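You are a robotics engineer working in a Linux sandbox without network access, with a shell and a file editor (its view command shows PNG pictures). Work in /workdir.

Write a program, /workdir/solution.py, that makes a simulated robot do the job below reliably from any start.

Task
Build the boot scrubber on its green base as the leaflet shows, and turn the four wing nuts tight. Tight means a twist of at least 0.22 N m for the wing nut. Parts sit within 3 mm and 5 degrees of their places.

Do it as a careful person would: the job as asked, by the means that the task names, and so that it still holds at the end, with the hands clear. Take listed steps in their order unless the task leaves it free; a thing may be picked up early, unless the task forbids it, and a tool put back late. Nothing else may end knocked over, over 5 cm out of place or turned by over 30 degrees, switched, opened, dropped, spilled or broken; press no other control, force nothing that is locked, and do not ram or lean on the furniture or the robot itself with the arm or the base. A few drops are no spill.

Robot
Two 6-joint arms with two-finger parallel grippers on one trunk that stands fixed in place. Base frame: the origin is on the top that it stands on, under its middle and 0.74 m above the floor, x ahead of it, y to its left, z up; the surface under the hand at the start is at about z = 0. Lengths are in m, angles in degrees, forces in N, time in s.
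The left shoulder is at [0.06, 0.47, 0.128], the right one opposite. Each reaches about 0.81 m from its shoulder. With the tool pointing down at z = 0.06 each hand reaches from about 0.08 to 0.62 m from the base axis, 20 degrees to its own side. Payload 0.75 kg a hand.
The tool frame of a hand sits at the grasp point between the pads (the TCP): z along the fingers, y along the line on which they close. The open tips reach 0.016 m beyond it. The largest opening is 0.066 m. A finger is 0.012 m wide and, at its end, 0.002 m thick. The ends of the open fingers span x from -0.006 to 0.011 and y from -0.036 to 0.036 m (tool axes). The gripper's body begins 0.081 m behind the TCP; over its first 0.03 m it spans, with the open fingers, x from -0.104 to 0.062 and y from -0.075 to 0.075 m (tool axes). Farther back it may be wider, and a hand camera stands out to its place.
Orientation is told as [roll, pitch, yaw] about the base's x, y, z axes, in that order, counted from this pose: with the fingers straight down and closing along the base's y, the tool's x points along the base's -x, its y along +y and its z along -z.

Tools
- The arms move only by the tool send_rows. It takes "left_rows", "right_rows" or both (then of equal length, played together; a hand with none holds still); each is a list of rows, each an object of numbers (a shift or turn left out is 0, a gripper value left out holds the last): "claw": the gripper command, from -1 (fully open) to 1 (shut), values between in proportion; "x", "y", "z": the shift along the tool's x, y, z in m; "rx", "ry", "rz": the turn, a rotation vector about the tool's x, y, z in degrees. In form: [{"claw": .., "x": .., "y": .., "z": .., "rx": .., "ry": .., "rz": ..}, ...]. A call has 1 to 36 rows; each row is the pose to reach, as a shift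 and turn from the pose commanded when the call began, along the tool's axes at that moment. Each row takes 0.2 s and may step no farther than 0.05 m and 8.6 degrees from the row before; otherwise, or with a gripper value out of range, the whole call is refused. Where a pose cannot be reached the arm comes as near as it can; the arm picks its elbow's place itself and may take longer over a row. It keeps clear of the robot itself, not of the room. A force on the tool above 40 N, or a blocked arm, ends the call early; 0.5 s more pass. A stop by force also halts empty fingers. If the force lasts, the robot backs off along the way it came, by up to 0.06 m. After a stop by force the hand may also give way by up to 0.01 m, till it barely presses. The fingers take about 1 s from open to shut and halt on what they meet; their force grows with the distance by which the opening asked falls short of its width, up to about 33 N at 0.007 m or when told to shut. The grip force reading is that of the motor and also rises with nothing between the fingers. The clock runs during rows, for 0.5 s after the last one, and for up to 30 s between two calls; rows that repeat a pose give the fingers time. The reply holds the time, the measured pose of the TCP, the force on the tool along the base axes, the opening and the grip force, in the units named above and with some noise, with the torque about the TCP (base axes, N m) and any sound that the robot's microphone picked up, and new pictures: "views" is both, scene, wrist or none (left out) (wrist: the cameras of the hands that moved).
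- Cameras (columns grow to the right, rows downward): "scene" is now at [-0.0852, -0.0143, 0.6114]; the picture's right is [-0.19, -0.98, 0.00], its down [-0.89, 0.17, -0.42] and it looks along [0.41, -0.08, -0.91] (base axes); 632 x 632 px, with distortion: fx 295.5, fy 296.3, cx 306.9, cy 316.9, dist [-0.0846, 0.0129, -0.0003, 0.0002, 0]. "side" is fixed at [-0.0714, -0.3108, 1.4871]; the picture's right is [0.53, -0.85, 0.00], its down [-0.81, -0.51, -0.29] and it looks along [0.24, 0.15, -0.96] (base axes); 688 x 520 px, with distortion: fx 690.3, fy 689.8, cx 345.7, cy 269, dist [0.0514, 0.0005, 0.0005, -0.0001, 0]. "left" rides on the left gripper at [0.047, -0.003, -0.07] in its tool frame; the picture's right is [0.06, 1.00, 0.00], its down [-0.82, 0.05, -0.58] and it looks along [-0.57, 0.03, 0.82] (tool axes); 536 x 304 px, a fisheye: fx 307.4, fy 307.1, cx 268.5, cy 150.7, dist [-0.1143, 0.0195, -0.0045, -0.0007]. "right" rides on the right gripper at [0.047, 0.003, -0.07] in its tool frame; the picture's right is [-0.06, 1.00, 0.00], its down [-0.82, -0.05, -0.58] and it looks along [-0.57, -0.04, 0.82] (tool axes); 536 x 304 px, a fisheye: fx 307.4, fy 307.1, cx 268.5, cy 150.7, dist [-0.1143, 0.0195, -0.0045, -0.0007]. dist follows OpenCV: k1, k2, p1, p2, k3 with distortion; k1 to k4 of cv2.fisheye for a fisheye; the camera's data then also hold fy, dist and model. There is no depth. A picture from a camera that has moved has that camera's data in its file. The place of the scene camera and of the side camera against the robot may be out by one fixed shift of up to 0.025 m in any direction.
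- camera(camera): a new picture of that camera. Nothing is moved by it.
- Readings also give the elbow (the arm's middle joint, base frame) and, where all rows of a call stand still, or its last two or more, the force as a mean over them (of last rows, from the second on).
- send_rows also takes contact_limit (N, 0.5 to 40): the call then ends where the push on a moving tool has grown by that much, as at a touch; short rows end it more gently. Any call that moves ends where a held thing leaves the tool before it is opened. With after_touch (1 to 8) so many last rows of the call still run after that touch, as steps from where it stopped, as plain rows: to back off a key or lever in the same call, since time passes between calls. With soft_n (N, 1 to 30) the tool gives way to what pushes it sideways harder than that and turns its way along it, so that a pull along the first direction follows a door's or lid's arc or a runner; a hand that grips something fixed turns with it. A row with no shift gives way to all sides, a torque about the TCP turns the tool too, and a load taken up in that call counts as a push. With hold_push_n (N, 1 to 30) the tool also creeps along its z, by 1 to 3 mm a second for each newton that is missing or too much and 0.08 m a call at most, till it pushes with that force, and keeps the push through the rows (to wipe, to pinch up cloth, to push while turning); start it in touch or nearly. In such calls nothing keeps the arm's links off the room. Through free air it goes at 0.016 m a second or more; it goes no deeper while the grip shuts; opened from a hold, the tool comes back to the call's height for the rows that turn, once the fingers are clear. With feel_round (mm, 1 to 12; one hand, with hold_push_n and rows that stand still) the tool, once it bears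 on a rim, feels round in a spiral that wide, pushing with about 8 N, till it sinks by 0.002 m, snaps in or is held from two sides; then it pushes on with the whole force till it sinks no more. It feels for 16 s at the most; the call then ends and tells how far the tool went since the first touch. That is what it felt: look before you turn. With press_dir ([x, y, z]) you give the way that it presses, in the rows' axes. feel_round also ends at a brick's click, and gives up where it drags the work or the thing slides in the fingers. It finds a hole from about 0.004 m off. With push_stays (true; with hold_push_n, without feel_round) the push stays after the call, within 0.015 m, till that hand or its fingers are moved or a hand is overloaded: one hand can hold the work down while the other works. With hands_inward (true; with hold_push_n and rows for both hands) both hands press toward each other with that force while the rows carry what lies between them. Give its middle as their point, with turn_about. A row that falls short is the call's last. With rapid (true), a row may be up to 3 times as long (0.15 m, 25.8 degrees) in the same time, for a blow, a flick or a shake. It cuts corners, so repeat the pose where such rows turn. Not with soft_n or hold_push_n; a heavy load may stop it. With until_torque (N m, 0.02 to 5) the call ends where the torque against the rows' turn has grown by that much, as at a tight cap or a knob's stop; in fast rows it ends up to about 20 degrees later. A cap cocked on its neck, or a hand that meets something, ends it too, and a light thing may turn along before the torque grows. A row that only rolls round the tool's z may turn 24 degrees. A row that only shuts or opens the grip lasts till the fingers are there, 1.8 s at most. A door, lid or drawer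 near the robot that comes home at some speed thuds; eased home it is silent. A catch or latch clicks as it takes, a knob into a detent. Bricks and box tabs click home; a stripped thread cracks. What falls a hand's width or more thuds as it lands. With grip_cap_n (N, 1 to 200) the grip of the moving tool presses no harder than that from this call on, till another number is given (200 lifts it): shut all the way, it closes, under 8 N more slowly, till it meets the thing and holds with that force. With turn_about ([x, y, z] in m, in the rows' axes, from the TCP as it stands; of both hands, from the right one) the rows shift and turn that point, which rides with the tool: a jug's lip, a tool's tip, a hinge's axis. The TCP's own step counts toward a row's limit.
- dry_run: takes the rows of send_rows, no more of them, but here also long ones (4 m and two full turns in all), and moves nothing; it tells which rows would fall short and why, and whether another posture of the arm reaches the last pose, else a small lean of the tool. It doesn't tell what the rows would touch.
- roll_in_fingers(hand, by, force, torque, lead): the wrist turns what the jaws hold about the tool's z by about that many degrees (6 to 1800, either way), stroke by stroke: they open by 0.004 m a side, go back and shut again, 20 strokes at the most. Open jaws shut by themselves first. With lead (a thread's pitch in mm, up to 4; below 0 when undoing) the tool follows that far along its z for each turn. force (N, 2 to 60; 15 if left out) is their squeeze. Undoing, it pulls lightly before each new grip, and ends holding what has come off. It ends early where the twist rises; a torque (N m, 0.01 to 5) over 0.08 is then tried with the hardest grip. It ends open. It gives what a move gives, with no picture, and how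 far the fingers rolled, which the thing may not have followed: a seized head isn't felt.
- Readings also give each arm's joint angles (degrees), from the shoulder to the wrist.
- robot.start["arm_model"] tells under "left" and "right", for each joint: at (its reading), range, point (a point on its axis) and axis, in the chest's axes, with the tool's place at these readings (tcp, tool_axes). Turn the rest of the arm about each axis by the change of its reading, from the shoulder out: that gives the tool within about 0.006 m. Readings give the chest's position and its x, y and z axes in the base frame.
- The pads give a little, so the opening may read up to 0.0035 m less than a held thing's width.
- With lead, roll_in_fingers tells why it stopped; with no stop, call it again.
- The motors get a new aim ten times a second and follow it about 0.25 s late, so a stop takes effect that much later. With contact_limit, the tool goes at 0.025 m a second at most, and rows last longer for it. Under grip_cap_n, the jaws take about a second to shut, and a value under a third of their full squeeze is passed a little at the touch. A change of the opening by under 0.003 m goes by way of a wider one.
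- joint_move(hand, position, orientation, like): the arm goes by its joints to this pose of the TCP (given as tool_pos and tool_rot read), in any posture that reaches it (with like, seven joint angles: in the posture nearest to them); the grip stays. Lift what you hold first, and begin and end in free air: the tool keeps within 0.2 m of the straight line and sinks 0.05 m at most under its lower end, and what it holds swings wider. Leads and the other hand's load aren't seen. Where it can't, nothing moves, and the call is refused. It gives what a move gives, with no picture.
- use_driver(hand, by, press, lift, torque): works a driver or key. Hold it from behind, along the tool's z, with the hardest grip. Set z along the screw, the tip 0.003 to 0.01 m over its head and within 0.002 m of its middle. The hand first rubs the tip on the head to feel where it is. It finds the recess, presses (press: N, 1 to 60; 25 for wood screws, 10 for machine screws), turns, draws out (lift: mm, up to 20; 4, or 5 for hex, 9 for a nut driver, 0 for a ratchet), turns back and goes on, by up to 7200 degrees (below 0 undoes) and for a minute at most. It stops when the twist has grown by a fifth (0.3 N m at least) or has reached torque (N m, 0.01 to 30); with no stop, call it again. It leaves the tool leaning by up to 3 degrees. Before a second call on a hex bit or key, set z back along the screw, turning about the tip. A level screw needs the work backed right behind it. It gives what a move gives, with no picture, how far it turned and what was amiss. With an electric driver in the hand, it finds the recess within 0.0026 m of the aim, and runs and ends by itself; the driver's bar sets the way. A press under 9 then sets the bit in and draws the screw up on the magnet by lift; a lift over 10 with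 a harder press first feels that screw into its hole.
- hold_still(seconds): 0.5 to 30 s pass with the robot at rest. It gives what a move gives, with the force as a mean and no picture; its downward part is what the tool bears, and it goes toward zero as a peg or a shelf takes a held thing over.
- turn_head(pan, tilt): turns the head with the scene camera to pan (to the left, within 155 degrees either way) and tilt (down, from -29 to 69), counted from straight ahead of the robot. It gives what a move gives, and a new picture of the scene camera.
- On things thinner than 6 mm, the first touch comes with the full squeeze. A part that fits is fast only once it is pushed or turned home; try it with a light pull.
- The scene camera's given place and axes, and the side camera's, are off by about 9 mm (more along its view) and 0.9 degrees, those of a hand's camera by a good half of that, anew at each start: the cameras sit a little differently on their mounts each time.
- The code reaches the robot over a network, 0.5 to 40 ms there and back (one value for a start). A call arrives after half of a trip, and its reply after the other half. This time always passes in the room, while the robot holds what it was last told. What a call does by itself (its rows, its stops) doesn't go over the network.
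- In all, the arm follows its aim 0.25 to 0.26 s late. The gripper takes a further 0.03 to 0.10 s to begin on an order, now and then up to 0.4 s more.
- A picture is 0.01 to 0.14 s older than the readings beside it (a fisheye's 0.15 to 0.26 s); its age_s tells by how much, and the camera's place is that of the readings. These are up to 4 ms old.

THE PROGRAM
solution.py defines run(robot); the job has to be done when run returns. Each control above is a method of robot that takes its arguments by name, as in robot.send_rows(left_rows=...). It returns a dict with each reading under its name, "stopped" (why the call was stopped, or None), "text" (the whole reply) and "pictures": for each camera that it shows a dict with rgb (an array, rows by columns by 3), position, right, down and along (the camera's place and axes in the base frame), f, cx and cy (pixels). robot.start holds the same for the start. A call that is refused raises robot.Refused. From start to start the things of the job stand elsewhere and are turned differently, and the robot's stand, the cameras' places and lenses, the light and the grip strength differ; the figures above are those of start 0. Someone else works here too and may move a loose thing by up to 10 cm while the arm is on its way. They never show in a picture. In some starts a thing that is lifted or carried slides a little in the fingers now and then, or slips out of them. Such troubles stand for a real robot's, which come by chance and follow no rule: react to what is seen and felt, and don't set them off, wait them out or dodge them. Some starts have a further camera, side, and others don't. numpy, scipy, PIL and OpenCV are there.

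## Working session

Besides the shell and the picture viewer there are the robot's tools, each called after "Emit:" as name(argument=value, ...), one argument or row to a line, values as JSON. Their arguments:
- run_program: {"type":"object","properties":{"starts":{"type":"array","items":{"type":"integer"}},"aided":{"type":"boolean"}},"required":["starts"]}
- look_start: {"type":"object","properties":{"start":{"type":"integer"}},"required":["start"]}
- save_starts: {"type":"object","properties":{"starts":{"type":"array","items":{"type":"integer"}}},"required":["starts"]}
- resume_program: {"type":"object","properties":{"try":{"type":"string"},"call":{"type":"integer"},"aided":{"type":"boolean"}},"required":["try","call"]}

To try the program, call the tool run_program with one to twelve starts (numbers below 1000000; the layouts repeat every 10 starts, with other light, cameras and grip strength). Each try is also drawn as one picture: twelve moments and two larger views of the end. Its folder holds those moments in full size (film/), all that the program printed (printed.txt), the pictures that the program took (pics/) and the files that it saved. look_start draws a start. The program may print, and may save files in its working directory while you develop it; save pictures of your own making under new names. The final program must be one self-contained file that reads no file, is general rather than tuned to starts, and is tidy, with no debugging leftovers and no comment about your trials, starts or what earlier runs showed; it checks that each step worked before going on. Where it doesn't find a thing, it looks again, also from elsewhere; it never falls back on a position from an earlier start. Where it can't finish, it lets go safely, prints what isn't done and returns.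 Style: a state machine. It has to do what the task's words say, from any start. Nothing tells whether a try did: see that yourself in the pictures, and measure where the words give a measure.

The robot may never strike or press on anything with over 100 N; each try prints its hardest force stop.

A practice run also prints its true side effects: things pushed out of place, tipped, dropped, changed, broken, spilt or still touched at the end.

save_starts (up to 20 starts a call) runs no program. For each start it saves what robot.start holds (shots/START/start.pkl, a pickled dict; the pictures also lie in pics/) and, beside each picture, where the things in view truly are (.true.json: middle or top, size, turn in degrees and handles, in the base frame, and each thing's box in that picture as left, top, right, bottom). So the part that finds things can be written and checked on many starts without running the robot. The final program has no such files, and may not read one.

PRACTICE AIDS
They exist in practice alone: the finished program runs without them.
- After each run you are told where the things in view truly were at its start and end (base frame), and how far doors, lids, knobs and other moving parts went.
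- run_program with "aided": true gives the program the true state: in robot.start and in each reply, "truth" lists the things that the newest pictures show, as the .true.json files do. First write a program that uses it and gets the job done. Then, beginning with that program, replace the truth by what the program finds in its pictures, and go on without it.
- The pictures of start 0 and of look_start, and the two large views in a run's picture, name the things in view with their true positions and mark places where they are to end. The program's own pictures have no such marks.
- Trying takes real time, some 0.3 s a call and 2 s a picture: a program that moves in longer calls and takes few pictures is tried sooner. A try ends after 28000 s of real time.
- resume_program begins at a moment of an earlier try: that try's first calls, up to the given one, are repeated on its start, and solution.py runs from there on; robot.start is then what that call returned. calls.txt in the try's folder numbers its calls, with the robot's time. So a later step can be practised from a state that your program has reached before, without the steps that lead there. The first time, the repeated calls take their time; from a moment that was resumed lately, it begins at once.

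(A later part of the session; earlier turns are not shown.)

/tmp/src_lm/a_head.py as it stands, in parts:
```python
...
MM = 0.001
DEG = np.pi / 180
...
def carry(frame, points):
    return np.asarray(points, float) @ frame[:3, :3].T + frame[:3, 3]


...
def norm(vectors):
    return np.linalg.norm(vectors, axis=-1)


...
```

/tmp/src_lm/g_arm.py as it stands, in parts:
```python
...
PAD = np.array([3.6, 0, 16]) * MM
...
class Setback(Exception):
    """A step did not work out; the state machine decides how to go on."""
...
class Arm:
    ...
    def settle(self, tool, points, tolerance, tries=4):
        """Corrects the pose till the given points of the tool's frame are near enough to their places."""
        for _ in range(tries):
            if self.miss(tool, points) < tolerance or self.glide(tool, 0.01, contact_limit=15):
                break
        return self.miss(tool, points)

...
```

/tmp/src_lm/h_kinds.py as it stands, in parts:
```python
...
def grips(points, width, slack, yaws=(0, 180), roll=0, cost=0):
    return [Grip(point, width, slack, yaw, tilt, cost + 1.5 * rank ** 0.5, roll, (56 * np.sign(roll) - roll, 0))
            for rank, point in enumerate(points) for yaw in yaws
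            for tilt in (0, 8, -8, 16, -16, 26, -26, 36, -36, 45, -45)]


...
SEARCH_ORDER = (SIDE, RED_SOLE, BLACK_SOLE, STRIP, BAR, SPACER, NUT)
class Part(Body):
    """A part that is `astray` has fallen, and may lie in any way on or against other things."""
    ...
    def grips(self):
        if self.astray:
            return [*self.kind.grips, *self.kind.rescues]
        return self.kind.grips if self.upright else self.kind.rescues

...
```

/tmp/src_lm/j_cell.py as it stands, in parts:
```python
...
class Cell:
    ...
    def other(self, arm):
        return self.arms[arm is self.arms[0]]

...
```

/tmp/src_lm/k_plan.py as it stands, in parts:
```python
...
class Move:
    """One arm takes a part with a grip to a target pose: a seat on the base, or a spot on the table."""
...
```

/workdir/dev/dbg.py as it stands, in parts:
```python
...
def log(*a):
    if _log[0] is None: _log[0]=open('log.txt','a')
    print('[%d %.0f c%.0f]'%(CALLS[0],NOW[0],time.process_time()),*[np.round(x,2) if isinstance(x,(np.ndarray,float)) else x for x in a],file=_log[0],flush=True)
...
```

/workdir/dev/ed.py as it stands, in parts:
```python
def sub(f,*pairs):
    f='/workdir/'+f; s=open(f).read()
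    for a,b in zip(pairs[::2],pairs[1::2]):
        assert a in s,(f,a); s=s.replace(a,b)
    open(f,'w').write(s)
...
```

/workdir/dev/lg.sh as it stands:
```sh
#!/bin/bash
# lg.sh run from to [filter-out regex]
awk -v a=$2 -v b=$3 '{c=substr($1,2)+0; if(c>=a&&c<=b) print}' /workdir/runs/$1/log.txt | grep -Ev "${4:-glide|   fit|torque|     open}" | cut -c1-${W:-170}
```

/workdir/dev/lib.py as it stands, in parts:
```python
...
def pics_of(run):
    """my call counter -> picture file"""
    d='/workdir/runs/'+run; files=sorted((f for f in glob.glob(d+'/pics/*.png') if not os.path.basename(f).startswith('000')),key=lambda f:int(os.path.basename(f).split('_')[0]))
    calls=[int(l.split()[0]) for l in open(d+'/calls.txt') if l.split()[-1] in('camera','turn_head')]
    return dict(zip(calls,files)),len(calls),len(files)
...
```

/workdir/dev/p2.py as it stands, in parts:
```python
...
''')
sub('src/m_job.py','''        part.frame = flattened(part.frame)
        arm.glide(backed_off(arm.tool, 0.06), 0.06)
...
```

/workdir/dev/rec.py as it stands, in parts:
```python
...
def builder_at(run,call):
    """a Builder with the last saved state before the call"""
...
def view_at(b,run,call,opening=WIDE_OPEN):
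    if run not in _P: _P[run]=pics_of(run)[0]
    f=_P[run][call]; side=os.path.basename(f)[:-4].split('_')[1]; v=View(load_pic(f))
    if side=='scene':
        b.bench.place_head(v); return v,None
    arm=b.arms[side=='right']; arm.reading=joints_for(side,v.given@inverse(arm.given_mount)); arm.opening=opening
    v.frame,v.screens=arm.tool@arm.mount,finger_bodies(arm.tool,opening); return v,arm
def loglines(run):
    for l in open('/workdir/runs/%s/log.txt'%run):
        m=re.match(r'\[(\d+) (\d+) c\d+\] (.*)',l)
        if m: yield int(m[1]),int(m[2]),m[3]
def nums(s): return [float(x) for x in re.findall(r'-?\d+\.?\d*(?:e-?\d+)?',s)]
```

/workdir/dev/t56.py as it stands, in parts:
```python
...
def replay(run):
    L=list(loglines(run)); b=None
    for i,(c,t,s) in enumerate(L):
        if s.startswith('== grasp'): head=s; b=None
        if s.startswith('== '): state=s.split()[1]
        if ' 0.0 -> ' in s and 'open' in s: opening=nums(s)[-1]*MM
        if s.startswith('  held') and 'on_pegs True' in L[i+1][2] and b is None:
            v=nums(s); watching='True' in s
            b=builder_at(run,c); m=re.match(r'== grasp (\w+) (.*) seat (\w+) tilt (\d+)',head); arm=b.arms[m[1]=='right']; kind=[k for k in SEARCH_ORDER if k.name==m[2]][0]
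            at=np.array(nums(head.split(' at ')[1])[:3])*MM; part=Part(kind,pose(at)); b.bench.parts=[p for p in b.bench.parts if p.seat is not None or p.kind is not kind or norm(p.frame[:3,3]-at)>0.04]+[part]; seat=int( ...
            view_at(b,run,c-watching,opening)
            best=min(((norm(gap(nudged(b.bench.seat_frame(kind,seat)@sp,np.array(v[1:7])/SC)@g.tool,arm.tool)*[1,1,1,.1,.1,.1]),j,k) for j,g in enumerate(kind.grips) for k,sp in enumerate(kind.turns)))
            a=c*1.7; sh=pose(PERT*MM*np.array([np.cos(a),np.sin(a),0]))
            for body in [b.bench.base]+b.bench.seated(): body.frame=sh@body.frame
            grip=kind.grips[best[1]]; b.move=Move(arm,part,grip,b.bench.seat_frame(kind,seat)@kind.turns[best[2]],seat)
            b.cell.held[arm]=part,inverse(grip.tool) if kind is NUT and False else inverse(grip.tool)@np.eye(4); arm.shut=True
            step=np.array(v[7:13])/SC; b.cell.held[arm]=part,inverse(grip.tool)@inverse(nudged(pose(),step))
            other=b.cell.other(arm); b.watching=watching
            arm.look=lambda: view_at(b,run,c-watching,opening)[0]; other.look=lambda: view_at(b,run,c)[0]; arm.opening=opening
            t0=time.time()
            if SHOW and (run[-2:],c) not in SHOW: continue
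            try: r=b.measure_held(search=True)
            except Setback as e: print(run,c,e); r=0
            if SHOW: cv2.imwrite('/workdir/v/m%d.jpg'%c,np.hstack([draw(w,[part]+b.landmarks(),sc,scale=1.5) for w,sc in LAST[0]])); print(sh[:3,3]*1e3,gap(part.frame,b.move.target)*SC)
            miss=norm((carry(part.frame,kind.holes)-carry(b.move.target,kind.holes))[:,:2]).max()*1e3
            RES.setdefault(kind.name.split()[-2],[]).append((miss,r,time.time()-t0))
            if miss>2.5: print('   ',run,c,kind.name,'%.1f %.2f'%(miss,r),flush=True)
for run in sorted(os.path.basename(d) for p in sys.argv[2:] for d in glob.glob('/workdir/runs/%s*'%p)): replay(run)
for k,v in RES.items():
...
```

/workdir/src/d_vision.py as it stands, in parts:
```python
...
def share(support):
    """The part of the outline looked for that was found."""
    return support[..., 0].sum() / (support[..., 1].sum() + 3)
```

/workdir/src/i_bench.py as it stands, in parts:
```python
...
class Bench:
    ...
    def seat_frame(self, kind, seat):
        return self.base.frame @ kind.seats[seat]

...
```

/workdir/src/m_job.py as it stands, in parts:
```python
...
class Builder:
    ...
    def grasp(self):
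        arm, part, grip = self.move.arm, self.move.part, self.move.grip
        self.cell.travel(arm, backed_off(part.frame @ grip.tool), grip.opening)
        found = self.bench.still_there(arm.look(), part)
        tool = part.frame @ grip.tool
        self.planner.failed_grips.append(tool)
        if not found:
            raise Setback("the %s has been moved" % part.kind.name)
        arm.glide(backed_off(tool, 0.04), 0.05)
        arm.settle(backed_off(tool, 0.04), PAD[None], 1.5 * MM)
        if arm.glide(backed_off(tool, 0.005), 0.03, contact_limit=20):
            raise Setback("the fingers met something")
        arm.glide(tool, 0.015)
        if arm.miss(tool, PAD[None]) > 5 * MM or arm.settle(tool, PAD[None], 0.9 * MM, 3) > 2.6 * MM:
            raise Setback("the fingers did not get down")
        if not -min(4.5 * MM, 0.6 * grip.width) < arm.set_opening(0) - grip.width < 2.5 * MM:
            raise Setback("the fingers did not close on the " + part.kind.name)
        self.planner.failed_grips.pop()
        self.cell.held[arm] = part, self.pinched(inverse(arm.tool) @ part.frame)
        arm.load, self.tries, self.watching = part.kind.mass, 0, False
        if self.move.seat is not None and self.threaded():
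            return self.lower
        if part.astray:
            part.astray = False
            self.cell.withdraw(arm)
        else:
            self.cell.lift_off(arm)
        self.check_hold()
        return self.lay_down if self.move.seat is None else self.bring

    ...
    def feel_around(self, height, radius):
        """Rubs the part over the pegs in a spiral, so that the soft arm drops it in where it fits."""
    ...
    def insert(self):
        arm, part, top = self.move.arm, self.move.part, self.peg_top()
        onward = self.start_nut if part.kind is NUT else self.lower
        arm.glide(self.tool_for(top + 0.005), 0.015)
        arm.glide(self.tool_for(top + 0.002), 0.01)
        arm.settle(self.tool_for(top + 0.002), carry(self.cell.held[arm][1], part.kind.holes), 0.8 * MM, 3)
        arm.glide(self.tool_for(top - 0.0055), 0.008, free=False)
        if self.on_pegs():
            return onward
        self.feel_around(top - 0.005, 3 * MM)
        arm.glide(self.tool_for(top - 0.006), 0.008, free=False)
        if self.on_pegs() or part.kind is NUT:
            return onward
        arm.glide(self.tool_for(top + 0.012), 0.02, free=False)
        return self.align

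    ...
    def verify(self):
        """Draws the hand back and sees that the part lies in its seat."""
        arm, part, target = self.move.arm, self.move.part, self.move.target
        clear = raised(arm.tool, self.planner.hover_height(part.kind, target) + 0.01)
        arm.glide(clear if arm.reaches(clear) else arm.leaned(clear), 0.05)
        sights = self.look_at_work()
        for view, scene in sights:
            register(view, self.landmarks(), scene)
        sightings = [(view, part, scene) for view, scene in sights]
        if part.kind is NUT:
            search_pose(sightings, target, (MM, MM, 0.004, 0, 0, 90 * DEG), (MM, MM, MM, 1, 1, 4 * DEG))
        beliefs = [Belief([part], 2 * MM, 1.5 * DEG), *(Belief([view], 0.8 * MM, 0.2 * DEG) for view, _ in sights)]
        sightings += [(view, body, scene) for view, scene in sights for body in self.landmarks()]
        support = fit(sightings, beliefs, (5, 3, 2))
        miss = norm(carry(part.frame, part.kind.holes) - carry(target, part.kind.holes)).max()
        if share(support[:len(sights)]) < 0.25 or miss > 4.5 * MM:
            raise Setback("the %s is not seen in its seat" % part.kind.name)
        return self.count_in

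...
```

```bash
cd /workdir/dev; python3 - <<'E'
from ed import *
sub('src/m_job.py','self.feel_around(top - 0.005, 3 * MM)','self.feel_around(top - 0.005, (3 + 1.5 * ((self.tries - 1) // 2)) * MM)')
E
cat > t57.py <<'E'
# replay verify
from rec import *
SC=np.array([1e3,1e3,1e3,1/DEG,1/DEG,1/DEG]); RES={}; SUP=[0]
_f=fit
def fit(s,b,r):
    o=_f(s,b,r); SUP[0]=o; return o
def replay(run):
    L=list(loglines(run)); P=pics_of(run)[0]
    for i,(c,t,s) in enumerate(L):
        if s.startswith('== grasp'): head=s
        if s.startswith('  held'): last=(c,s)
        if s.lstrip().startswith('open'): opening=nums(s)[-1]*MM
        if '_verify.jpg' in s and 'seat None' not in head:
            n=len(re.findall(r'\| ',s))-1; watching=n==2
            b=builder_at(run,c); m=re.match(r'== grasp (\w+) (.*) seat (\w+) tilt (\d+)',head); arm=b.arms[m[1]=='right']; kind=[k for k in SEARCH_ORDER if k.name==m[2]][0]
            at=np.array(nums(head.split(' at ')[1])[:3])*MM; seat=int(m[3]); target=b.bench.seat_frame(kind,seat); part=Part(kind,target)
            b.bench.parts=[p for p in b.bench.parts if p.seat is not None or p.kind is not kind or norm(p.frame[:3,3]-at)>0.04]+[part]
            b.move=Move(arm,part,kind.grips[0],target,seat); other=b.cell.other(arm); b.watching=watching
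            view_at(b,run,c-watching,opening); arm.glide=lambda *a,**k:None
            arm.look=lambda: view_at(b,run,c-watching,opening)[0]; other.look=lambda: view_at(b,run,c)[0]; arm.opening=opening
            try: b.verify(); ok=True
            except Setback: ok=False
            miss=norm(carry(part.frame,kind.holes)-carry(target,kind.holes)).max()*1e3; r=share(SUP[0][:1+watching]); lm=share(SUP[0][1+watching:])
            RES.setdefault(kind.name.split()[-2],[]).append((miss,r,lm))
            if not ok or 'SETBACK' in L[i+1][2]: print('   ',run,c,kind.name,ok,'%.1f %.2f %.2f'%(miss,r,lm),L[i+1][2][:40],flush=True)
for run in sorted(os.path.basename(d) for p in sys.argv[1:] for d in glob.glob('/workdir/runs/%s*'%p)): replay(run)
for k,v in RES.items():
    v=np.array(v); print(k,len(v),'miss median %.2f 90%% %.2f max %.2f share mean %.2f min %.2f landmarks mean %.2f min %.2f'%(np.median(v[:,0]),np.percentile(v[:,0],90),v[:,0].max(),v[:,1].mean(),v[:,1].min(),v[:,2].mean(),v[:,2].min()))
E
(python3 t57.py 022 > /tmp/a.txt 2>&1 &  python3 t57.py 024 > /tmp/b.txt 2>&1; wait); cat /tmp/a.txt /tmp/b.txt | cut -c1-200
```

```text
Traceback (most recent call last):
  File "/workdir/dev/t57.py", line 26, in <module>
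    for run in sorted(os.path.basename(d) for p in sys.argv[1:] for d in glob.glob('/workdir/runs/%s*'%p)): replay(run)
                                                                                                            ~~~~~~^^^^^
  File "/workdir/dev/t57.py", line 23, in replay
    miss=norm(carry(part.frame,kind.holes)-carry(target,kind.holes)).max()*1e3; r=share(SUP[0][:1+watching]); lm=share(SUP[0][1+watching:])
                                                                                        ~~~~~~^^^^^^^^^^^^^
TypeError: 'int' object is not subscriptable
Traceback (most recent call last):
  File "/workdir/dev/t57.py", line 26, in <module>
    for run in sorted(os.path.basename(d) for p in sys.argv[1:] for d in glob.glob('/workdir/runs/%s*'%p)): replay(run)
                                                                                                            ~~~~~~^^^^^
  File "/workdir/dev/t57.py", line 23, in replay
    miss=norm(carry(part.frame,kind.holes)-carry(target,kind.holes)).max()*1e3; r=share(SUP[0][:1+watching]); lm=share(SUP[0][1+watching:])
                                                                                        ~~~~~~^^^^^^^^^^^^^
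TypeError: 'int' object is not subscriptable
```

```bash
cd /workdir/dev; sed -i 's/^def replay(run):/import lib; lib.fit=fit\ndef replay(run):/' t57.py
(python3 t57.py 022 > /tmp/a.txt 2>&1 &  python3 t57.py 024 > /tmp/b.txt 2>&1; wait); cat /tmp/a.txt /tmp/b.txt | cut -c1-200
```

```text
    022_start51 789 wing nut False 0.0 0.00 0.86 == count_in
    022_start51 894 wing nut False 0.0 0.00 0.90 == count_in
    022_start51 992 wing nut False 0.0 0.00 0.97 == count_in
    022_start51 1103 wing nut False 0.0 0.00 0.87 == count_in
    022_start52 799 wing nut False 0.0 0.00 0.95 == count_in
    022_start52 894 wing nut False 0.0 0.00 0.94 == count_in
    022_start52 1158 wing nut False 0.0 0.00 0.91 == count_in
    022_start53 595 cover strip False 2.8 0.06 0.15 SETBACK verify Setback('the cover strip 
    022_start53 767 wing nut False 0.0 0.00 0.89 == count_in
    022_start53 887 wing nut False 0.0 0.00 0.91 == count_in
    022_start53 1006 wing nut False 0.0 0.00 0.87 == count_in
    022_start53 1140 wing nut False 0.0 0.00 0.92 == count_in
    022_start55 753 wing nut False 0.0 0.00 0.89 == count_in
    022_start55 848 wing nut False 0.0 0.00 0.94 == count_in
    022_start55 948 wing nut False 0.0 0.00 0.91 == count_in
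    022_start55 1062 wing nut False 0.0 0.00 0.91 == count_in
    022_start56 881 wing nut False 0.0 0.00 0.89 == count_in
    022_start56 995 wing nut False 0.0 0.00 0.88 == count_in
    022_start56 1108 wing nut False 0.0 0.00 0.81 == count_in
    022_start56 1224 wing nut False 0.0 0.00 0.98 == count_in
    022_start59 772 wing nut False 0.0 0.00 0.93 == count_in
    022_start59 881 wing nut False 0.0 0.00 0.97 == count_in
    022_start59 978 wing nut False 0.0 0.00 0.92 == count_in
    022_start59 1099 wing nut False 0.0 0.00 0.88 == count_in
sole 35 miss median 0.76 90% 1.02 max 1.64 share mean 0.91 min 0.75 landmarks mean 0.84 min 0.67
scraper 15 miss median 1.02 90% 3.02 max 3.42 share mean 0.66 min 0.54 landmarks mean 0.72 min 0.60
spacer 28 miss median 0.47 90% 1.03 max 1.34 share mean 0.78 min 0.66 landmarks mean 0.73 min 0.63
side 14 miss median 0.34 90% 0.71 max 0.91 share mean 0.87 min 0.70 landmarks mean 0.86 min 0.78
cover 13 miss median 0.35 90% 0.62 max 2.82 share mean 0.85 min 0.06 landmarks mean 0.82 min 0.15
wing 23 miss median 0.00 90% 0.00 max 0.00 share mean 0.00 min 0.00 landmarks mean 0.91 min 0.81
    024_start60 1019 wing nut True 1.9 0.78 0.75 SETBACK verify Setback('the wing nut is 
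    024_start60 1043 wing nut False 0.0 0.00 0.86 == count_in
    024_start60 1167 wing nut False 0.0 0.00 0.92 == count_in
    024_start60 1284 wing nut False 0.0 0.00 0.90 == count_in
    024_start60 1405 wing nut False 0.0 0.00 0.89 == count_in
    024_start63 883 wing nut False 0.0 0.00 0.90 == count_in
    024_start63 1012 wing nut False 0.0 0.00 0.89 == count_in
    024_start63 1155 wing nut True 1.0 0.38 0.79 SETBACK verify Setback('the wing nut is 
    024_start63 1182 wing nut False 0.0 0.00 0.73 == count_in
    024_start69 1002 wing nut False 0.0 0.00 0.92 == count_in
    024_start69 1295 wing nut False 0.0 0.00 0.95 == count_in
    024_start69 1424 wing nut False 0.0 0.00 0.91 == count_in
    024_start69 1593 wing nut False 0.0 0.00 0.95 == count_in
sole 34 miss median 0.91 90% 1.20 max 1.49 share mean 0.89 min 0.73 landmarks mean 0.84 min 0.73
scraper 16 miss median 0.72 90% 2.91 max 3.36 share mean 0.67 min 0.59 landmarks mean 0.72 min 0.61
spacer 27 miss median 0.54 90% 1.14 max 1.17 share mean 0.79 min 0.67 landmarks mean 0.73 min 0.65
side 8 miss median 0.40 90% 0.67 max 0.91 share mean 0.86 min 0.79 landmarks mean 0.87 min 0.81
cover 7 miss median 0.29 90% 0.50 max 0.54 share mean 0.91 min 0.86 landmarks mean 0.85 min 0.69
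wing 13 miss median 0.00 90% 0.80 max 1.85 share mean 0.09 min 0.00 landmarks mean 0.87 min 0.73
```

```bash
cd /workdir/dev; sed -i 's/b=builder_at(run,c);/b=builder_at(run,c-1);/; s/if not ok or/if miss>2.5: print(run,c,kind.name,(gap(part.frame,target)*SC).round(1))\n            if not ok or/' t57.py
(python3 t57.py 022 > /tmp/a.txt 2>&1 &  python3 t57.py 024 > /tmp/b.txt 2>&1; wait); cat /tmp/a.txt /tmp/b.txt | cut -c1-200; W=170 ./lg.sh 022_start53 586 612 'zzz' | head -40
```

```text
022_start51 894 wing nut [ 0.  -1.  -2.4 -0.4 -0.7 52.1]
022_start53 595 cover strip [-1.2  1.8 -0.3 -0.2 -0.2  0.6]
    022_start53 595 cover strip False 2.8 0.06 0.15 SETBACK verify Setback('the cover strip 
022_start53 767 wing nut [  0.   -0.1  -3.5   0.5  -0.5 -31.6]
022_start56 1224 wing nut [-0.4  0.1 -3.2  0.2  0.4 52.4]
022_start59 283 scraper bar [ 0.7  0.   1.8 -0.7 -0.4  0. ]
sole 35 miss median 1.14 90% 1.61 max 2.15 share mean 0.91 min 0.74 landmarks mean 0.85 min 0.67
scraper 15 miss median 1.18 90% 2.23 max 3.23 share mean 0.65 min 0.53 landmarks mean 0.75 min 0.61
spacer 28 miss median 0.75 90% 1.18 max 1.39 share mean 0.78 min 0.65 landmarks mean 0.72 min 0.63
side 14 miss median 1.09 90% 1.63 max 1.90 share mean 0.88 min 0.71 landmarks mean 0.87 min 0.79
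cover 13 miss median 0.77 90% 1.44 max 2.82 share mean 0.85 min 0.06 landmarks mean 0.81 min 0.15
wing 23 miss median 1.43 90% 2.48 max 3.52 share mean 0.62 min 0.35 landmarks mean 0.90 min 0.78
    024_start60 1019 wing nut True 1.9 0.78 0.75 SETBACK verify Setback('the wing nut is 
024_start60 1043 wing nut [-0.6 -0.1 -3.3 -0.5 -0.3  8.4]
    024_start63 1155 wing nut True 1.0 0.38 0.79 SETBACK verify Setback('the wing nut is 
sole 34 miss median 1.18 90% 1.54 max 1.80 share mean 0.89 min 0.66 landmarks mean 0.84 min 0.73
scraper 16 miss median 1.16 90% 1.68 max 2.23 share mean 0.66 min 0.57 landmarks mean 0.76 min 0.62
spacer 27 miss median 0.66 90% 1.30 max 1.39 share mean 0.78 min 0.66 landmarks mean 0.73 min 0.65
side 8 miss median 1.25 90% 1.70 max 1.73 share mean 0.86 min 0.78 landmarks mean 0.87 min 0.83
cover 7 miss median 0.91 90% 1.23 max 1.48 share mean 0.91 min 0.85 landmarks mean 0.87 min 0.77
wing 13 miss median 1.34 90% 1.80 max 3.36 share mean 0.63 min 0.37 landmarks mean 0.88 min 0.75
[587 1200 c40]    fit d587_4_measure_held.jpg 1/1 22/23 | 0.3 -0.1 -0.1 0.0 0.1 0.0
[587 1200 c40]    fit d587_5_measure_held.jpg 130/147 85/87 0/0 0/0 1/2 22/23 | 0.7 -0.3 -0.2 -0.0 0.1 -0.0 | 0.4 0.0 -0.0 -0.4 -0.1 -0.1 | 0.1 -0.0 -0.1 -0.0 0.0 0.0
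[587 1200 c40]   held 0.91 True from target [-0.7  0.7 15.8  0.2 -0.2 -0. ] in hand [-1.4 -0.1 -0.9 -0.3 -0.1 -0.2]
[587 1200 c40]   on_pegs True
[587 1200 c40] == lower
[588 1203 c40]      glide r z 125.1 err [-0.6  0.8 -1.   0.3  0.1  0.1] F [0.3, 1.1, 3.9] o 26.9 
[589 1204 c40]      glide r z 120.6 err [ 0.4  1.6  3.3  0.5 -0.2  0.1] F [-0.1, 3.8, 9.9] o 26.9 
[591 1204 c40]    fit d591_6_measure_held.jpg 9/12 17/17 | 0.3 -0.1 0.0 0.0 0.1 0.0
[591 1204 c40]    fit d591_7_measure_held.jpg 120/137 59/74 8/13 0/17 9/12 17/17 | 0.9 -1.1 0.1 -0.0 0.1 0.0 | -0.0 0.0 0.0 -0.3 0.1 -0.0 | 0.1 -0.0 -0.0 -0.0 0.0 0.0
[591 1204 c40]   held 0.83 True from target [ 0.1  0.9  1.3  0.5 -0.1  0.1] in hand [-1.5 -0.1 -0.9 -0.3 -0.1 -0.1]
[592 1206 c40]      open r 32.0 -> 33.9
[592 1206 c40] == verify
[593 1208 c40]      glide r z 164.3 err [-1.   0.1 -3.4 -0.1  0.3 -0.1] F [-3.9, -8.0, -3.5] o 33.9 
[595 1208 c40]    fit d595_8_verify.jpg 0/115 16/89 1/12 0/73 0/12 1/17 | -0.9 0.2 0.1 -0.0 0.3 0.2 | -0.1 0.1 0.1 -0.0 -0.0 0.0 | 0.1 -0.0 0.1 -0.0 0.0 0.0
[595 1208 c40] SETBACK verify Setback('the cover strip is not seen in its seat') 
[595 1208 c40] == recover
[596 1209 c40]      open r 41.9 -> 41.9
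[596 1209 c40] == look_at_seat
[600 1224 c40]   go_and_see r True
[601 1224 c40]    fit d601_9_find_on_pegs.jpg 40/47 | 0.2 -0.5 0.2 0.0 0.1 -0.0
[601 1224 c40]    fit d601_0_find_on_pegs.jpg 152/167 | 0.4 0.5 -0.6 -1.2 0.2 -0.2
[601 1224 c40]    fit d601_1_find_on_pegs.jpg 152/166 | 0.5 0.5 -2.6 -1.1 -0.4 -0.2
[601 1224 c40]    fit d601_2_find_on_pegs.jpg 39/177 | 0.2 0.0 -2.5 -0.1 -0.7 -0.0
[601 1224 c40] == count_in
[601 1224 c40] == choose
[606 1242 c41] stock cov(183,-248) win(379,-227) win(507,-75) win(491,-323)
[606 1242 c41] == inspect right cover strip seat None tilt 0 at [ 183. -248.    0.] 10 to [140.   0.]
[607 1250 c41]   go_and_see r True
[608 1250 c41]    fit d608_3_try_posture.jpg 77/151 | -0.1 0.1 0.0 0.0 0.0 0.1
[608 1250 c41]    fit d608_4_try_posture.jpg 122/153 | 0.2 0.2 -0.4 -0.0 -0.0 0.1
[608 1250 c41]   pinpoint True [ 180.4 -234.9   13.6] 10.5
[608 1250 c42] == grasp right cover strip seat None tilt 0 at [ 180. -235.   14.] 11 to [140.   0.]
[610 1253 c42]    fit d610_5_still_there.jpg 97/113 | 0.8 -0.5 -0.0 0.0 0.0 -0.1
[610 1253 c42]    agree 0.96 still_there
[610 1253 c42]   still_there True
[611 1255 c42]      glide r z 71.0 err [-0.1  0.6  0.8  0.2 -0.1  0.5] F [0.3, 0.1, 2.7] o 39.7 
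[612 1258 c42]      glide r z 36.0 err [ 0.7 -0.4  0.9  0.1  0.   0.3] F [-0.6, 1.1, 1.8] o 39.7 
```

```bash
cd /workdir/dev; python3 - <<'E'
from ed import *
sub('src/m_job.py','''        if arm.miss(tool, PAD[None]) > 5 * MM or arm.settle(tool, PAD[None], 0.9 * MM, 3) > 2.6 * MM:
            raise Setback("the fingers did not get down")
''','''        if arm.miss(tool, PAD[None]) < 5 * MM and arm.settle(tool, PAD[None], 0.9 * MM, 3) > 2.6 * MM:
            arm.settle(tool, PAD[None], 2.6 * MM, 3)
        if arm.miss(tool, PAD[None]) > 2.6 * MM:
            raise Setback("the fingers did not get down")
''','''        miss = norm(carry(part.frame, part.kind.holes) - carry(target, part.kind.holes)).max()
        if share(support[:len(sights)]) < 0.25 or miss > 4.5 * MM:''','''        miss = carry(part.frame, part.kind.holes) - carry(target, part.kind.holes)
        if share(support[:len(sights)]) < 0.25 or max(norm(miss[:, :2]).max(), miss[:, 2].max()) > 4.5 * MM:''')
E
cat > t58.py <<'E'
from rec import *
for d in sorted(glob.glob('/workdir/runs/0[12][0-9]_start*')):
    run=os.path.basename(d)
    if not os.path.exists(d+'/log.txt') or int(run[:3])<int(sys.argv[1]): continue
    L=list(loglines(run))
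    for i,(c,t,s) in enumerate(L):
        if s.startswith('  held'): h=nums(s)
        if s.startswith('== grasp'): head=s
        if s.startswith('== start_nut'):
            j=next(j for j in range(i+1,len(L)) if L[j][2].startswith('== ')); nxt=L[j][2].split()[1]
            ex=[l[:60] for _,_,l in L[i:j] if l.startswith('!!')]
            F=[nums(l.split(' F ')[1])[:3] for _,_,l in L[i:j] if 'glide' in l]
            if nxt!='run_down' or ex or len(sys.argv)>2: print(run[1:3],run[-2:],c,head.split()[2][0],head.split()[6],'from',h[1:6],'hand',h[7],h[9],h[11],'->',nxt,ex)
E
python3 t58.py 16 | cut -c1-230
```

```text
20 30 961 r 2 from [1.7, 0.4, 7.9, 0.8, -5.2] hand -2.4 -1.2 4.7 -> recover []
20 30 1002 r 2 from [2.7, -0.0, 9.3, 0.2, -5.7] hand 2.3 -2.3 -8.5 -> recover []
20 30 1156 r 0 from [2.4, -0.3, 10.8, -0.1, -7.0] hand -6.2 -4.1 18.7 -> recover []
20 30 1205 r 0 from [2.8, 4.5, 14.4, 0.8, -1.5] hand 3.3 -1.7 -7.6 -> align []
20 30 1224 r 0 from [-1.9, -0.7, 4.6, 0.0, -0.2] hand 1.8 1.3 4.1 -> align []
20 30 1249 r 0 from [8.6, 1.2, 10.7, -10.5, -8.6] hand -2.7 6.4 22.1 -> recover []
20 30 1350 r 0 from [7.5, 1.8, 19.3, 0.5, -0.1] hand -2.5 -3.9 6.0 -> recover []
20 30 1398 r 0 from [3.2, -0.3, 24.4, 1.0, -1.1] hand 4.9 -4.8 -10.9 -> recover []
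20 30 1448 r 0 from [2.7, -0.2, 21.0, 0.4, -0.2] hand 2.9 -2.0 -3.5 -> align ['!! send_rows stopped in row 3 (right hand): the force on the', "!! send_rows  {'stops so far': '9, the hardest at 44 N'} []", "!! send_rows  {'stops so
20 30 1518 r 0 from [3.0, -0.9, 21.4, 0.5, -0.2] hand -2.3 -2.0 11.1 -> align ['!! send_rows stopped in row 3 (right hand): the force on the', "!! send_rows  {'stops so far': '15, the hardest at 44 N'} []", "!! send_rows  {'stops 
20 30 1574 r 0 from [2.6, -3.4, 18.3, 11.9, -9.2] hand -1.7 -1.6 -32.0 -> recover []
20 30 1627 r 0 from [5.4, -6.0, 17.6, -0.6, 0.5] hand -3.5 0.7 0.3 -> align ['!! send_rows stopped in row 9 (right hand): the force on the', "!! send_rows  {'stops so far': '20, the hardest at 44 N'} []", "!! send_rows  {'stops so
20 34 787 r 0 from [-3.0, 0.9, 17.8, -2.9, 11.6] hand -4.2 1.7 18.0 -> recover []
20 34 858 r 0 from [2.1, 2.4, 17.2, 7.0, -3.8] hand -0.4 2.5 2.8 -> recover []
20 34 907 r 0 from [-0.2, 1.2, 23.7, 3.2, -2.0] hand 8.0 -4.0 -11.5 -> align []
20 34 981 r 0 from [1.0, 2.8, 20.7, 8.2, -6.3] hand 3.2 -6.2 -10.4 -> recover []
20 34 1029 r 0 from [0.2, -0.2, 16.9, 2.0, -1.5] hand 0.9 -0.8 -1.9 -> align []
20 34 1057 r 0 from [2.1, -5.1, 8.6, -3.4, 11.1] hand -8.2 7.9 -0.1 -> recover []
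20 35 850 l 3 from [0.6, -3.2, 9.5, -7.2, -3.1] hand -3.6 -2.3 16.1 -> recover []
20 35 995 r 0 from [2.8, 0.3, 9.4, 2.6, -4.6] hand -1.0 -2.0 4.1 -> recover []
20 35 1174 l 1 from [2.6, -0.5, 8.7, -5.0, 5.0] hand 2.5 -2.2 10.5 -> recover []
20 35 1268 l 1 from [5.2, -1.8, 8.1, -7.3, -7.5] hand -5.4 0.3 21.0 -> give_up []
20 39 739 r 0 from [0.2, 1.3, 19.5, 1.0, -0.4] hand 1.3 -0.0 0.2 -> align []
20 39 763 r 0 from [-3.1, -4.2, 17.2, 0.1, -0.5] hand 2.8 0.7 -4.8 -> align []
20 39 787 r 0 from [7.1, -0.5, 14.5, -0.4, 0.2] hand 2.3 0.2 -3.9 -> recover []
20 39 918 l 3 from [2.5, -2.3, 10.3, -5.4, -8.6] hand 3.5 0.7 -13.6 -> recover []
20 39 965 l 3 from [6.8, -2.2, 12.0, 7.2, 0.0] hand 1.4 -3.4 15.2 -> recover []
20 39 1009 l 3 from [4.5, -3.9, 15.1, -10.9, -3.1] hand 2.8 -2.1 -17.5 -> recover []
20 39 1052 l 3 from [0.7, -3.0, 8.8, -4.6, 6.1] hand -1.1 1.1 -19.7 -> recover []
24 63 1271 l 2 from [-0.3, 0.6, 8.4, 0.3, 0.1] hand 1.5 2.3 0.4 -> align ['!! send_rows stopped in row 2 (left hand): the force on the ']
24 69 892 r 0 from [0.1, 2.7, 10.9, 0.5, 0.2] hand -2.3 -0.6 5.7 -> align []
24 69 1065 l 3 from [-0.3, 0.7, 6.9, 0.3, 0.4] hand -0.6 -0.5 4.9 -> align []
24 69 1083 l 3 from [-0.3, 0.6, 7.2, -0.7, -0.1] hand -0.6 -0.6 5.1 -> align []
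24 69 1101 l 3 from [0.4, 0.1, 8.8, -0.7, -0.1] hand -0.7 -0.4 5.1 -> align []
24 69 1121 l 3 from [0.8, 0.4, 8.8, -0.1, -0.0] hand -0.6 -0.6 5.6 -> align []
24 69 1139 l 3 from [0.5, 0.5, 8.5, -0.7, -0.1] hand -0.6 -0.5 5.4 -> align []
24 69 1157 l 3 from [0.2, 0.6, 7.9, -0.5, 0.1] hand -0.5 -0.7 5.3 -> align []
24 69 1473 l 1 from [-0.1, 1.0, 10.6, 0.3, -0.4] hand 0.7 -0.2 -0.6 -> align []
```

```bash
cd /workdir/dev; python3 t58.py 22 all | cut -c1-130 | awk '{print}' | head -60; W=200 ./lg.sh 024_start69 1056 1070 'fit'
```

```text
22 51 719 l 0 from [-0.3, -1.2, 8.0, -3.0, 1.6] hand -1.6 -0.2 7.6 -> run_down []
22 51 821 l 3 from [0.5, -0.2, 6.2, -0.7, 0.1] hand 0.6 1.5 -1.2 -> run_down []
22 51 924 r 2 from [-0.1, 2.8, 10.5, 3.0, -2.8] hand 5.6 -1.7 -12.7 -> run_down []
22 51 1035 l 1 from [0.1, -1.3, 8.4, -2.2, 0.4] hand -0.2 1.8 3.4 -> run_down []
22 52 728 r 2 from [0.9, 0.4, 8.0, 0.3, -2.6] hand -0.0 0.2 7.2 -> run_down []
22 52 827 r 0 from [-2.0, 0.4, 8.1, -0.5, 0.9] hand -0.2 1.1 -0.7 -> run_down []
22 52 926 r 1 from [-0.8, -0.1, 6.4, 1.3, -0.5] hand 2.7 1.4 0.0 -> run_down []
22 52 1093 l 3 from [-0.2, 0.0, 7.4, -0.6, 0.2] hand 2.0 -0.2 -3.0 -> run_down []
22 53 694 r 0 from [0.6, 0.3, 6.1, 1.1, -1.7] hand -2.4 -0.1 -2.0 -> run_down []
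22 53 812 l 1 from [-0.2, 0.4, 7.5, 0.1, -0.2] hand 1.3 1.1 2.0 -> run_down []
22 53 939 l 3 from [0.7, -0.1, 8.1, -0.3, -0.6] hand -1.0 4.3 -3.0 -> run_down []
22 53 1078 l 2 from [-0.4, 0.8, 5.3, 0.0, 0.4] hand 2.3 1.9 -4.3 -> run_down []
22 55 687 l 3 from [-0.3, -1.6, 8.5, -2.2, -0.3] hand -1.3 -1.9 5.9 -> run_down []
22 55 783 r 2 from [0.8, -0.2, 8.1, -0.4, -3.1] hand -0.1 -2.1 6.0 -> run_down []
22 55 880 r 0 from [-1.6, 0.5, 7.7, 0.7, -1.6] hand -2.3 -1.1 4.8 -> run_down []
22 55 999 l 1 from [-0.2, -1.5, 8.3, -1.3, -0.2] hand -0.9 -1.8 2.8 -> run_down []
22 56 805 r 0 from [0.6, -0.2, 6.7, 0.6, -0.9] hand -1.2 1.2 -2.0 -> run_down []
22 56 924 l 1 from [-0.3, -1.4, 9.1, -2.1, -0.0] hand -0.5 0.2 3.2 -> run_down []
22 56 1038 l 3 from [0.0, -0.6, 8.6, -1.6, -1.4] hand -0.2 -0.1 6.4 -> run_down []
22 56 1155 l 2 from [0.3, -1.4, 8.6, -2.2, -0.3] hand -1.3 -1.6 8.1 -> run_down []
22 59 700 r 0 from [-1.3, 1.0, 8.1, 1.4, -2.0] hand -0.1 -1.4 0.5 -> run_down []
22 59 800 r 2 from [0.9, 0.8, 9.5, 0.1, 0.1] hand 1.2 -1.3 -3.7 -> run_down []
22 59 909 l 3 from [-0.0, -1.7, 8.6, -1.6, -1.3] hand 3.3 -1.6 -7.7 -> run_down []
22 59 1030 l 1 from [-0.2, -2.4, 9.0, -3.5, -0.5] hand -1.8 -0.9 9.3 -> run_down []
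24 60 930 r 1 from [-0.8, -0.3, 7.0, -0.6, 0.4] hand 0.6 0.3 -3.2 -> run_down []
24 60 1079 r 2 from [1.6, -0.1, 8.5, 0.1, -0.4] hand 1.9 -0.9 -3.8 -> run_down []
24 60 1198 r 0 from [-1.9, 0.1, 7.0, 0.4, -2.9] hand -0.7 -0.1 -6.4 -> run_down []
24 60 1317 r 3 from [2.2, 0.9, 8.9, 2.4, -3.5] hand -2.7 -1.9 9.6 -> run_down []
24 63 792 r 0 from [-1.4, -0.5, 7.5, -0.3, 1.0] hand -1.3 1.3 -2.1 -> run_down []
24 63 926 l 1 from [-0.4, 0.6, 8.5, 0.3, 0.2] hand 2.8 0.3 -4.8 -> run_down []
24 63 1069 l 3 from [-2.0, -0.7, 7.7, -1.3, -0.4] hand -1.0 0.1 3.0 -> run_down []
24 63 1271 l 2 from [-0.3, 0.6, 8.4, 0.3, 0.1] hand 1.5 2.3 0.4 -> align ['!! send_rows stopped in row 2 (left hand): the force on
24 69 892 r 0 from [0.1, 2.7, 10.9, 0.5, 0.2] hand -2.3 -0.6 5.7 -> align []
24 69 914 r 0 from [-3.4, 0.4, 6.3, -1.0, 1.6] hand -2.6 -0.9 8.9 -> run_down []
24 69 1065 l 3 from [-0.3, 0.7, 6.9, 0.3, 0.4] hand -0.6 -0.5 4.9 -> align []
24 69 1083 l 3 from [-0.3, 0.6, 7.2, -0.7, -0.1] hand -0.6 -0.6 5.1 -> align []
24 69 1101 l 3 from [0.4, 0.1, 8.8, -0.7, -0.1] hand -0.7 -0.4 5.1 -> align []
24 69 1121 l 3 from [0.8, 0.4, 8.8, -0.1, -0.0] hand -0.6 -0.6 5.6 -> align []
24 69 1139 l 3 from [0.5, 0.5, 8.5, -0.7, -0.1] hand -0.6 -0.5 5.4 -> align []
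24 69 1157 l 3 from [0.2, 0.6, 7.9, -0.5, 0.1] hand -0.5 -0.7 5.3 -> align []
24 69 1206 l 3 from [-0.3, -0.7, 7.7, 0.1, -0.3] hand 0.3 0.4 -0.5 -> run_down []
24 69 1322 r 2 from [0.0, 2.7, 8.0, 0.3, 0.3] hand 0.9 -1.5 -3.3 -> run_down []
24 69 1473 l 1 from [-0.1, 1.0, 10.6, 0.3, -0.4] hand 0.7 -0.2 -0.6 -> align []
24 69 1495 l 1 from [2.5, -0.0, 9.6, 1.5, -0.3] hand 1.7 0.6 -4.0 -> run_down []
[1056 2373 c102]      glide l z 143.6 err [-1.   0.7 -0.4  0.1  0.4 -0.2] F [1.0, -1.6, -0.2] o 16.4 
[1057 2374 c102]      glide l z 143.6 err [ 0.3  1.  -0.4  0.2 -0.   0.1] F [1.4, -1.4, -1.6] o 16.4 
[1058 2375 c102]      glide l z 143.6 err [ 0.3 -1.4  0.8 -0.1 -0.2  0.1] F [-0.3, 1.7, -1.5] o 16.4 
[1059 2378 c102]      glide l z 136.1 err [ 0.2 -1.8  3.6 -0.5 -0.4 -0.3] F [2.1, -2.2, 10.3] o 16.4 
[1061 2378 c102]   held 0.63 True from target [ 0.7 -1.5  9.6 -0.5 -0.3 -0. ] in hand [-1.1 -0.2 -0.3 -0.   4.6  0.5]
[1061 2378 c102]   on_pegs False
[1062 2386 c102]   FEEL (np.float64(0.006999423475489879), 0.003)
[1063 2387 c102]      glide l z 135.7 err [-0.4  0.9  0.4  0.1  0.4 -0.1] F [3.6, -2.1, -0.3] o 16.4 
[1065 2387 c102]   held 0.62 True from target [-0.3  0.7  6.9  0.3  0.4  0. ] in hand [-0.6 -0.2 -0.5  0.   4.9 -2.5]
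[1065 2387 c102]   on_pegs True
[1065 2387 c102] == start_nut
[1068 2398 c102]      glide l z 142.9 err [-0.3  0.7 -0.9 -0.1  0.  -0.2] F [0.9, -0.9, -1.8] o 16.4 
[1069 2400 c102]      glide l z 156.9 err [-0.5  1.  -1.  -0.1  0.1 -0.2] F [0.1, 0.5, -2.5] o 16.4 
```

```bash
cd /workdir/dev; W=190 ./lg.sh 024_start63 1256 1330 'fit' | head -70; cat t40.py
```

```text
[1257 2944 c106]   go_and_see r True
[1257 2944 c106] == align
[1259 2944 c107]   held 0.53 True from target [ 3.6  1.6 31.9  1.3 -0.1  0. ] in hand [ 1.  -0.1  0.2  0.1 -0.9 -0.2]
[1260 2946 c107]      glide l z 162.2 err [ 1.4 -0.2  0.8 -0.2 -0.2 -0. ] F [6.3, -8.4, 1.6] o 16.4 
[1261 2948 c107]      glide l z 152.3 err [-0.9 -0.2  0.2 -0.2 -0.1 -0.1] F [6.1, -8.3, 1.2] o 16.4 
[1263 2948 c108]   held 0.50 True from target [-2.5 -0.2 22.  -2.  -0.3 -0. ] in hand [ 0.8 -0.   0.4 -0.1  1.  -0.3]
[1263 2948 c108] == insert
[1264 2950 c108]      glide l z 147.7 err [ 0.4  0.9 -0.9 -0.1  0.2  0. ] F [-2.9, 4.1, -0.9] o 16.4 
[1265 2951 c108]      glide l z 144.7 err [ 0.4  0.1 -2.7  0.1  0.1 -0.1] F [0.7, -0.3, 1.3] o 16.4 
[1266 2953 c108]      glide l z 144.7 err [-0.1 -1.   5.1 -0.6 -0.4 -0.2] F [1.2, -0.8, -1.3] o 16.4 
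[1267 2955 c108]      glide l z 144.7 err [-0.5 -0.1 -3.7  0.5  0.3  0.1] F [1.4, -1.7, 2.6] o 16.4 
[1268 2957 c108]      glide l z 144.7 err [-0.9  0.4 -1.2  0.2  0.2  0.1] F [2.3, -4.4, -0.5] o 16.4 
[1269 2960 c108]      glide l z 137.2 err [-0.  -0.2  3.6 -0.2 -0.1  0.1] F [3.6, -7.6, 1.8] o 16.4 
[1271 2960 c109]   held 0.55 True from target [-0.3  0.6  8.4  0.3  0.1 -0. ] in hand [ 1.5  0.1  2.3  0.1  0.4 -0. ]
[1271 2960 c109]   on_pegs True
[1271 2960 c109] == start_nut
[1272 2961 c109] !! send_rows stopped in row 2 (left hand): the force on the tool passed its limit at 40 N (the readings {} []
[1273 2963 c109]      glide l z 159.0 err [-0.  -1.  -5.9  0.2  0.4  0. ] F [-5.1, 5.7, -2.4] o 16.4 
[1274 2965 c109]      glide l z 173.0 err [ 0.5 -0.3 -5.7  0.4  0.2  0.1] F [-5.4, 8.5, -2.2] o 16.4 
[1276 2967 c109] == align
[1278 2967 c110] SETBACK align Setback('the base is not where it was') 
[1278 2967 c110] == recover
[1279 2970 c110]      glide l z 180.9 err [ 0.3 -0.  -1.5  0.  -0.1  0.2] F [-5.8, 8.2, -4.0] o 16.4 
[1279 2970 c110] == lay_down
[1282 2985 c110]      glide l z 24.0 err [-0.1 -0.3  1.2 -0.1  0.1 -0. ] F [-0.1, -0.9, 0.8] o 16.4 
[1283 2987 c110]      glide l z 18.0 err [-0.4 -0.6  0.5 -0.1  0.1 -0.1] F [0.0, 0.0, 1.3] o 16.4 
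[1284 2988 c110]      open l 31.5 -> 31.1
[1285 2990 c110]      glide l z 72.4 err [-0.6  1.3 -1.8  0.4  0.2  0.2] F [-0.5, -0.8, -2.5] o 31.1 
[1285 2990 c110] == choose
[1285 2990 c110] == review
[1289 3005 c110]   go_and_see l True
[1290 3005 c110]   track_base False [312.49 151.72   2.21] 0.79
[1293 3015 c112]   track_base False [312.49 151.72   2.21] 0.79
[1295 3027 c112]   go_and_see r True
[1296 3027 c112]   track_base False [312.49 151.72   2.21] 0.79
[1299 3039 c113]   track_base False [312.49 151.72   2.21] 0.79
[1301 3050 c113]   go_and_see l True
[1302 3050 c114]   track_base False [312.49 151.72   2.21] 0.79
[1305 3061 c115]   track_base False [312.49 151.72   2.21] 0.79
[1305 3061 c115] SETBACK review Setback('the base is lost') 
[1305 3061 c115] == recover
[1305 3061 c115] == choose
[1305 3061 c115] == review
[1306 3070 c115]   go_and_see l True
[1307 3070 c115]   track_base False [312.49 151.72   2.21] 0.79
[1309 3079 c117]   track_base False [312.49 151.72   2.21] 0.79
[1311 3090 c117]   go_and_see r True
[1312 3090 c117]   track_base False [312.49 151.72   2.21] 0.79
[1315 3102 c118]   track_base False [312.49 151.72   2.21] 0.79
[1317 3114 c118]   go_and_see l True
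[1318 3114 c119]   track_base False [312.49 151.72   2.21] 0.79
[1322 3126 c120]   track_base True [425.91 161.01   2.21] -10.88
[1322 3126 c120] SETBACK review Setback('the base is lost') 
[1322 3126 c120] == recover
[1322 3126 c120] == choose
[1322 3126 c120] == review
[1324 3136 c120]   go_and_see l True
[1325 3136 c120]   track_base True [425.97 164.59   2.21] -10.62
[1325 3136 c120] == choose
[1330 3149 c121] stock win(595,91) win(659,360) win(491,384)
[1330 3149 c126] == search
from rec import *
import sys
run=sys.argv[1]; t0,t1=map(float,sys.argv[2:4])
M=pickle.load(open('/workdir/runs/%s/moves.pkl'%run,'rb'))
np.set_printoptions(suppress=True,linewidth=200,precision=1)
for side,(ta,aim0,read0,_),aims,tb,read,load,stop,free,last,trim,o in M:
    if t0<=ta<=t1:
        print(side[0],'%.0f-%.0f'%(ta,tb),len(aims),'aim',aims[-1]/DEG,'read',read/DEG,'tcp aim-read',gap(tool_pose(side,aims[-1]),tool_pose(side,read))[:3]*1e3,'STOP' if stop else '',o)
```

```bash
cd /workdir/dev; grep -E "== (grasp|start_nut|count_in|look_at_seat|return_to)|SETBACK|!!|DROP|drop" ../runs/024_start63/log.txt | cut -c1-150 | sed -n '1,200p' | awk -F'[][ ]' '$2>560' | head -70; cat ../runs/024_start63/printed.txt | tail -30 | cut -c1-250; ls ../runs/024_start63 | grep -v '^d[0-9]' | grep -v state_ | head -20
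```

```text
[564 1229 c52] == grasp right side brush seat None tilt 0 at [ 307. -136.   -0.] -177 to [140.   0.]
[582 1285 c53] == grasp left side brush seat 1 tilt 0 at [138.   1.   0.] -90 to [314. 262.]
[613 1341 c55] == count_in
[624 1383 c56] == grasp right cover strip seat 0 tilt 16 at [ 193. -292.   13.] 11 to [314.  38.]
[664 1448 c58] == count_in
[667 1453 c59] == grasp right cover strip seat None tilt 0 at [ 183. -235.   13.] 11 to [140.   0.]
[684 1498 c60] == grasp left cover strip seat 1 tilt 0 at [139.   2.  -1.] 90 to [314. 262.]
[694 1519 c60] DROP strip f 0.74 [300. 181. 229.] from base [-13.  31. 227.]
[695 1520 c60] !! send_rows  {'heard': 'thud'} []
[696 1521 c60] SETBACK bring Setback('dropped on purpose') 
[714 1576 c65] == grasp left cover strip seat 1 tilt 8 at [298. 183.  55.] 155 to [314. 262.]
[752 1642 c66] == count_in
[763 1679 c68] == grasp right wing nut seat 0 tilt 0 at [ 492. -313.   -0.] 74 to [246.  38.]
[792 1735 c70] == start_nut
[865 1934 c71] !! send_rows stopped in row 26 (right hand): the torque grew by the amount asked; the commanded pose is {} []
[883 1953 c71] == count_in
[885 1957 c72] == grasp right wing nut seat None tilt 0 at [ 380. -215.   -0.] -4 to [140.   0.]
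[903 2006 c73] == grasp left wing nut seat 1 tilt 0 at [137.   2.  -0.] 90 to [246. 262.]
[926 2055 c75] == start_nut
[996 2252 c76] !! send_rows stopped in row 25 (left hand): the torque grew by the amount asked; the commanded pose is  {} []
[1012 2268 c76] == count_in
[1015 2273 c77] == grasp right wing nut seat None tilt 8 at [503. -71.   0.] 109 to [140.   0.]
[1038 2334 c78] == grasp left wing nut seat 3 tilt 0 at [137.   0.  -0.] 91 to [382. 262.]
[1069 2402 c80] == start_nut
[1140 2604 c81] !! send_rows stopped in row 23 (left hand): the torque grew by the amount asked; the commanded pose is  {} []
[1155 2619 c82] SETBACK verify Setback('the wing nut is not seen in its seat') 
[1162 2641 c82] == look_at_seat
[1164 2645 c83] == return_to_nut
[1171 2661 c83] !! send_rows stopped in row 4 (left hand): the torque grew by the amount asked; the commanded pose is n {} []
[1182 2672 c83] == count_in
[1227 2845 c101] == grasp right wing nut seat None tilt 26 at [456.  35.  -0.] 108 to [140.   0.]
[1245 2904 c106] == grasp left wing nut seat 2 tilt 0 at [137.   0.  -0.] 90 to [382.  41.]
[1271 2960 c109] == start_nut
[1272 2961 c109] !! send_rows stopped in row 2 (left hand): the force on the tool passed its limit at 40 N (the readings {} []
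[1278 2967 c110] SETBACK align Setback('the base is not where it was') 
[1305 3061 c115] SETBACK review Setback('the base is lost') 
[1322 3126 c120] SETBACK review Setback('the base is lost') 
[1390 3364 c173] SETBACK search Setback('no wing nut is found that can be taken') 
[1504 3787 c269] SETBACK search Setback('no wing nut is found that can be taken') 
[1605 4158 c345] SETBACK search Setback('no wing nut is found that can be taken') 
[1635 4272 c365] == grasp left wing nut seat None tilt 42 at [526. 301. 114.] -139 to [280. 350.]
[1638 4286 c365] SETBACK grasp Setback('the wing nut has been moved') 
[1712 4551 c436] SETBACK search Setback('no wing nut is found that can be taken') 
[1769 4733 c457] == grasp left wing nut seat 2 tilt 0 at [141.  99.  -0.] 115 to [478.  78.]
[1793 4791 c459] !! send_rows stopped in row 10 (left hand): the force on the tool passed its limit at 58 N (the reading {'heard': 'thud'} []
[1793 4791 c459] SETBACK insert Setback('the wing nut has slipped out') 
[1794 4796 c459] !! send_rows stopped in row 20 (left hand): the force on the tool changed by as much as was asked; the  {} []
setback in bring: dropped on purpose
setback in bring: dropped on purpose
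setback in bring: dropped on purpose
setback in bring: dropped on purpose
setback in verify: the wing nut is not seen in its seat
setback in align: the base is not where it was
setback in review: the base is lost
setback in review: the base is lost
setback in search: no wing nut is found that can be taken
setback in search: no wing nut is found that can be taken
setback in search: no wing nut is found that can be taken
setback in grasp: the wing nut has been moved
setback in search: no wing nut is found that can be taken
setback in insert: the wing nut has slipped out
not done: 1 x wing nut
t 4832 calls 1805
calls.txt
film
film.png
hunt_101.pkl
hunt_1201.pkl
hunt_1215.pkl
hunt_1350.pkl
hunt_1411.pkl
hunt_1418.pkl
hunt_1425.pkl
hunt_1432.pkl
hunt_1445.pkl
hunt_1459.pkl
hunt_1531.pkl
hunt_1537.pkl
hunt_1544.pkl
hunt_1560.pkl
hunt_1630.pkl
hunt_1648.pkl
hunt_1667.pkl
```

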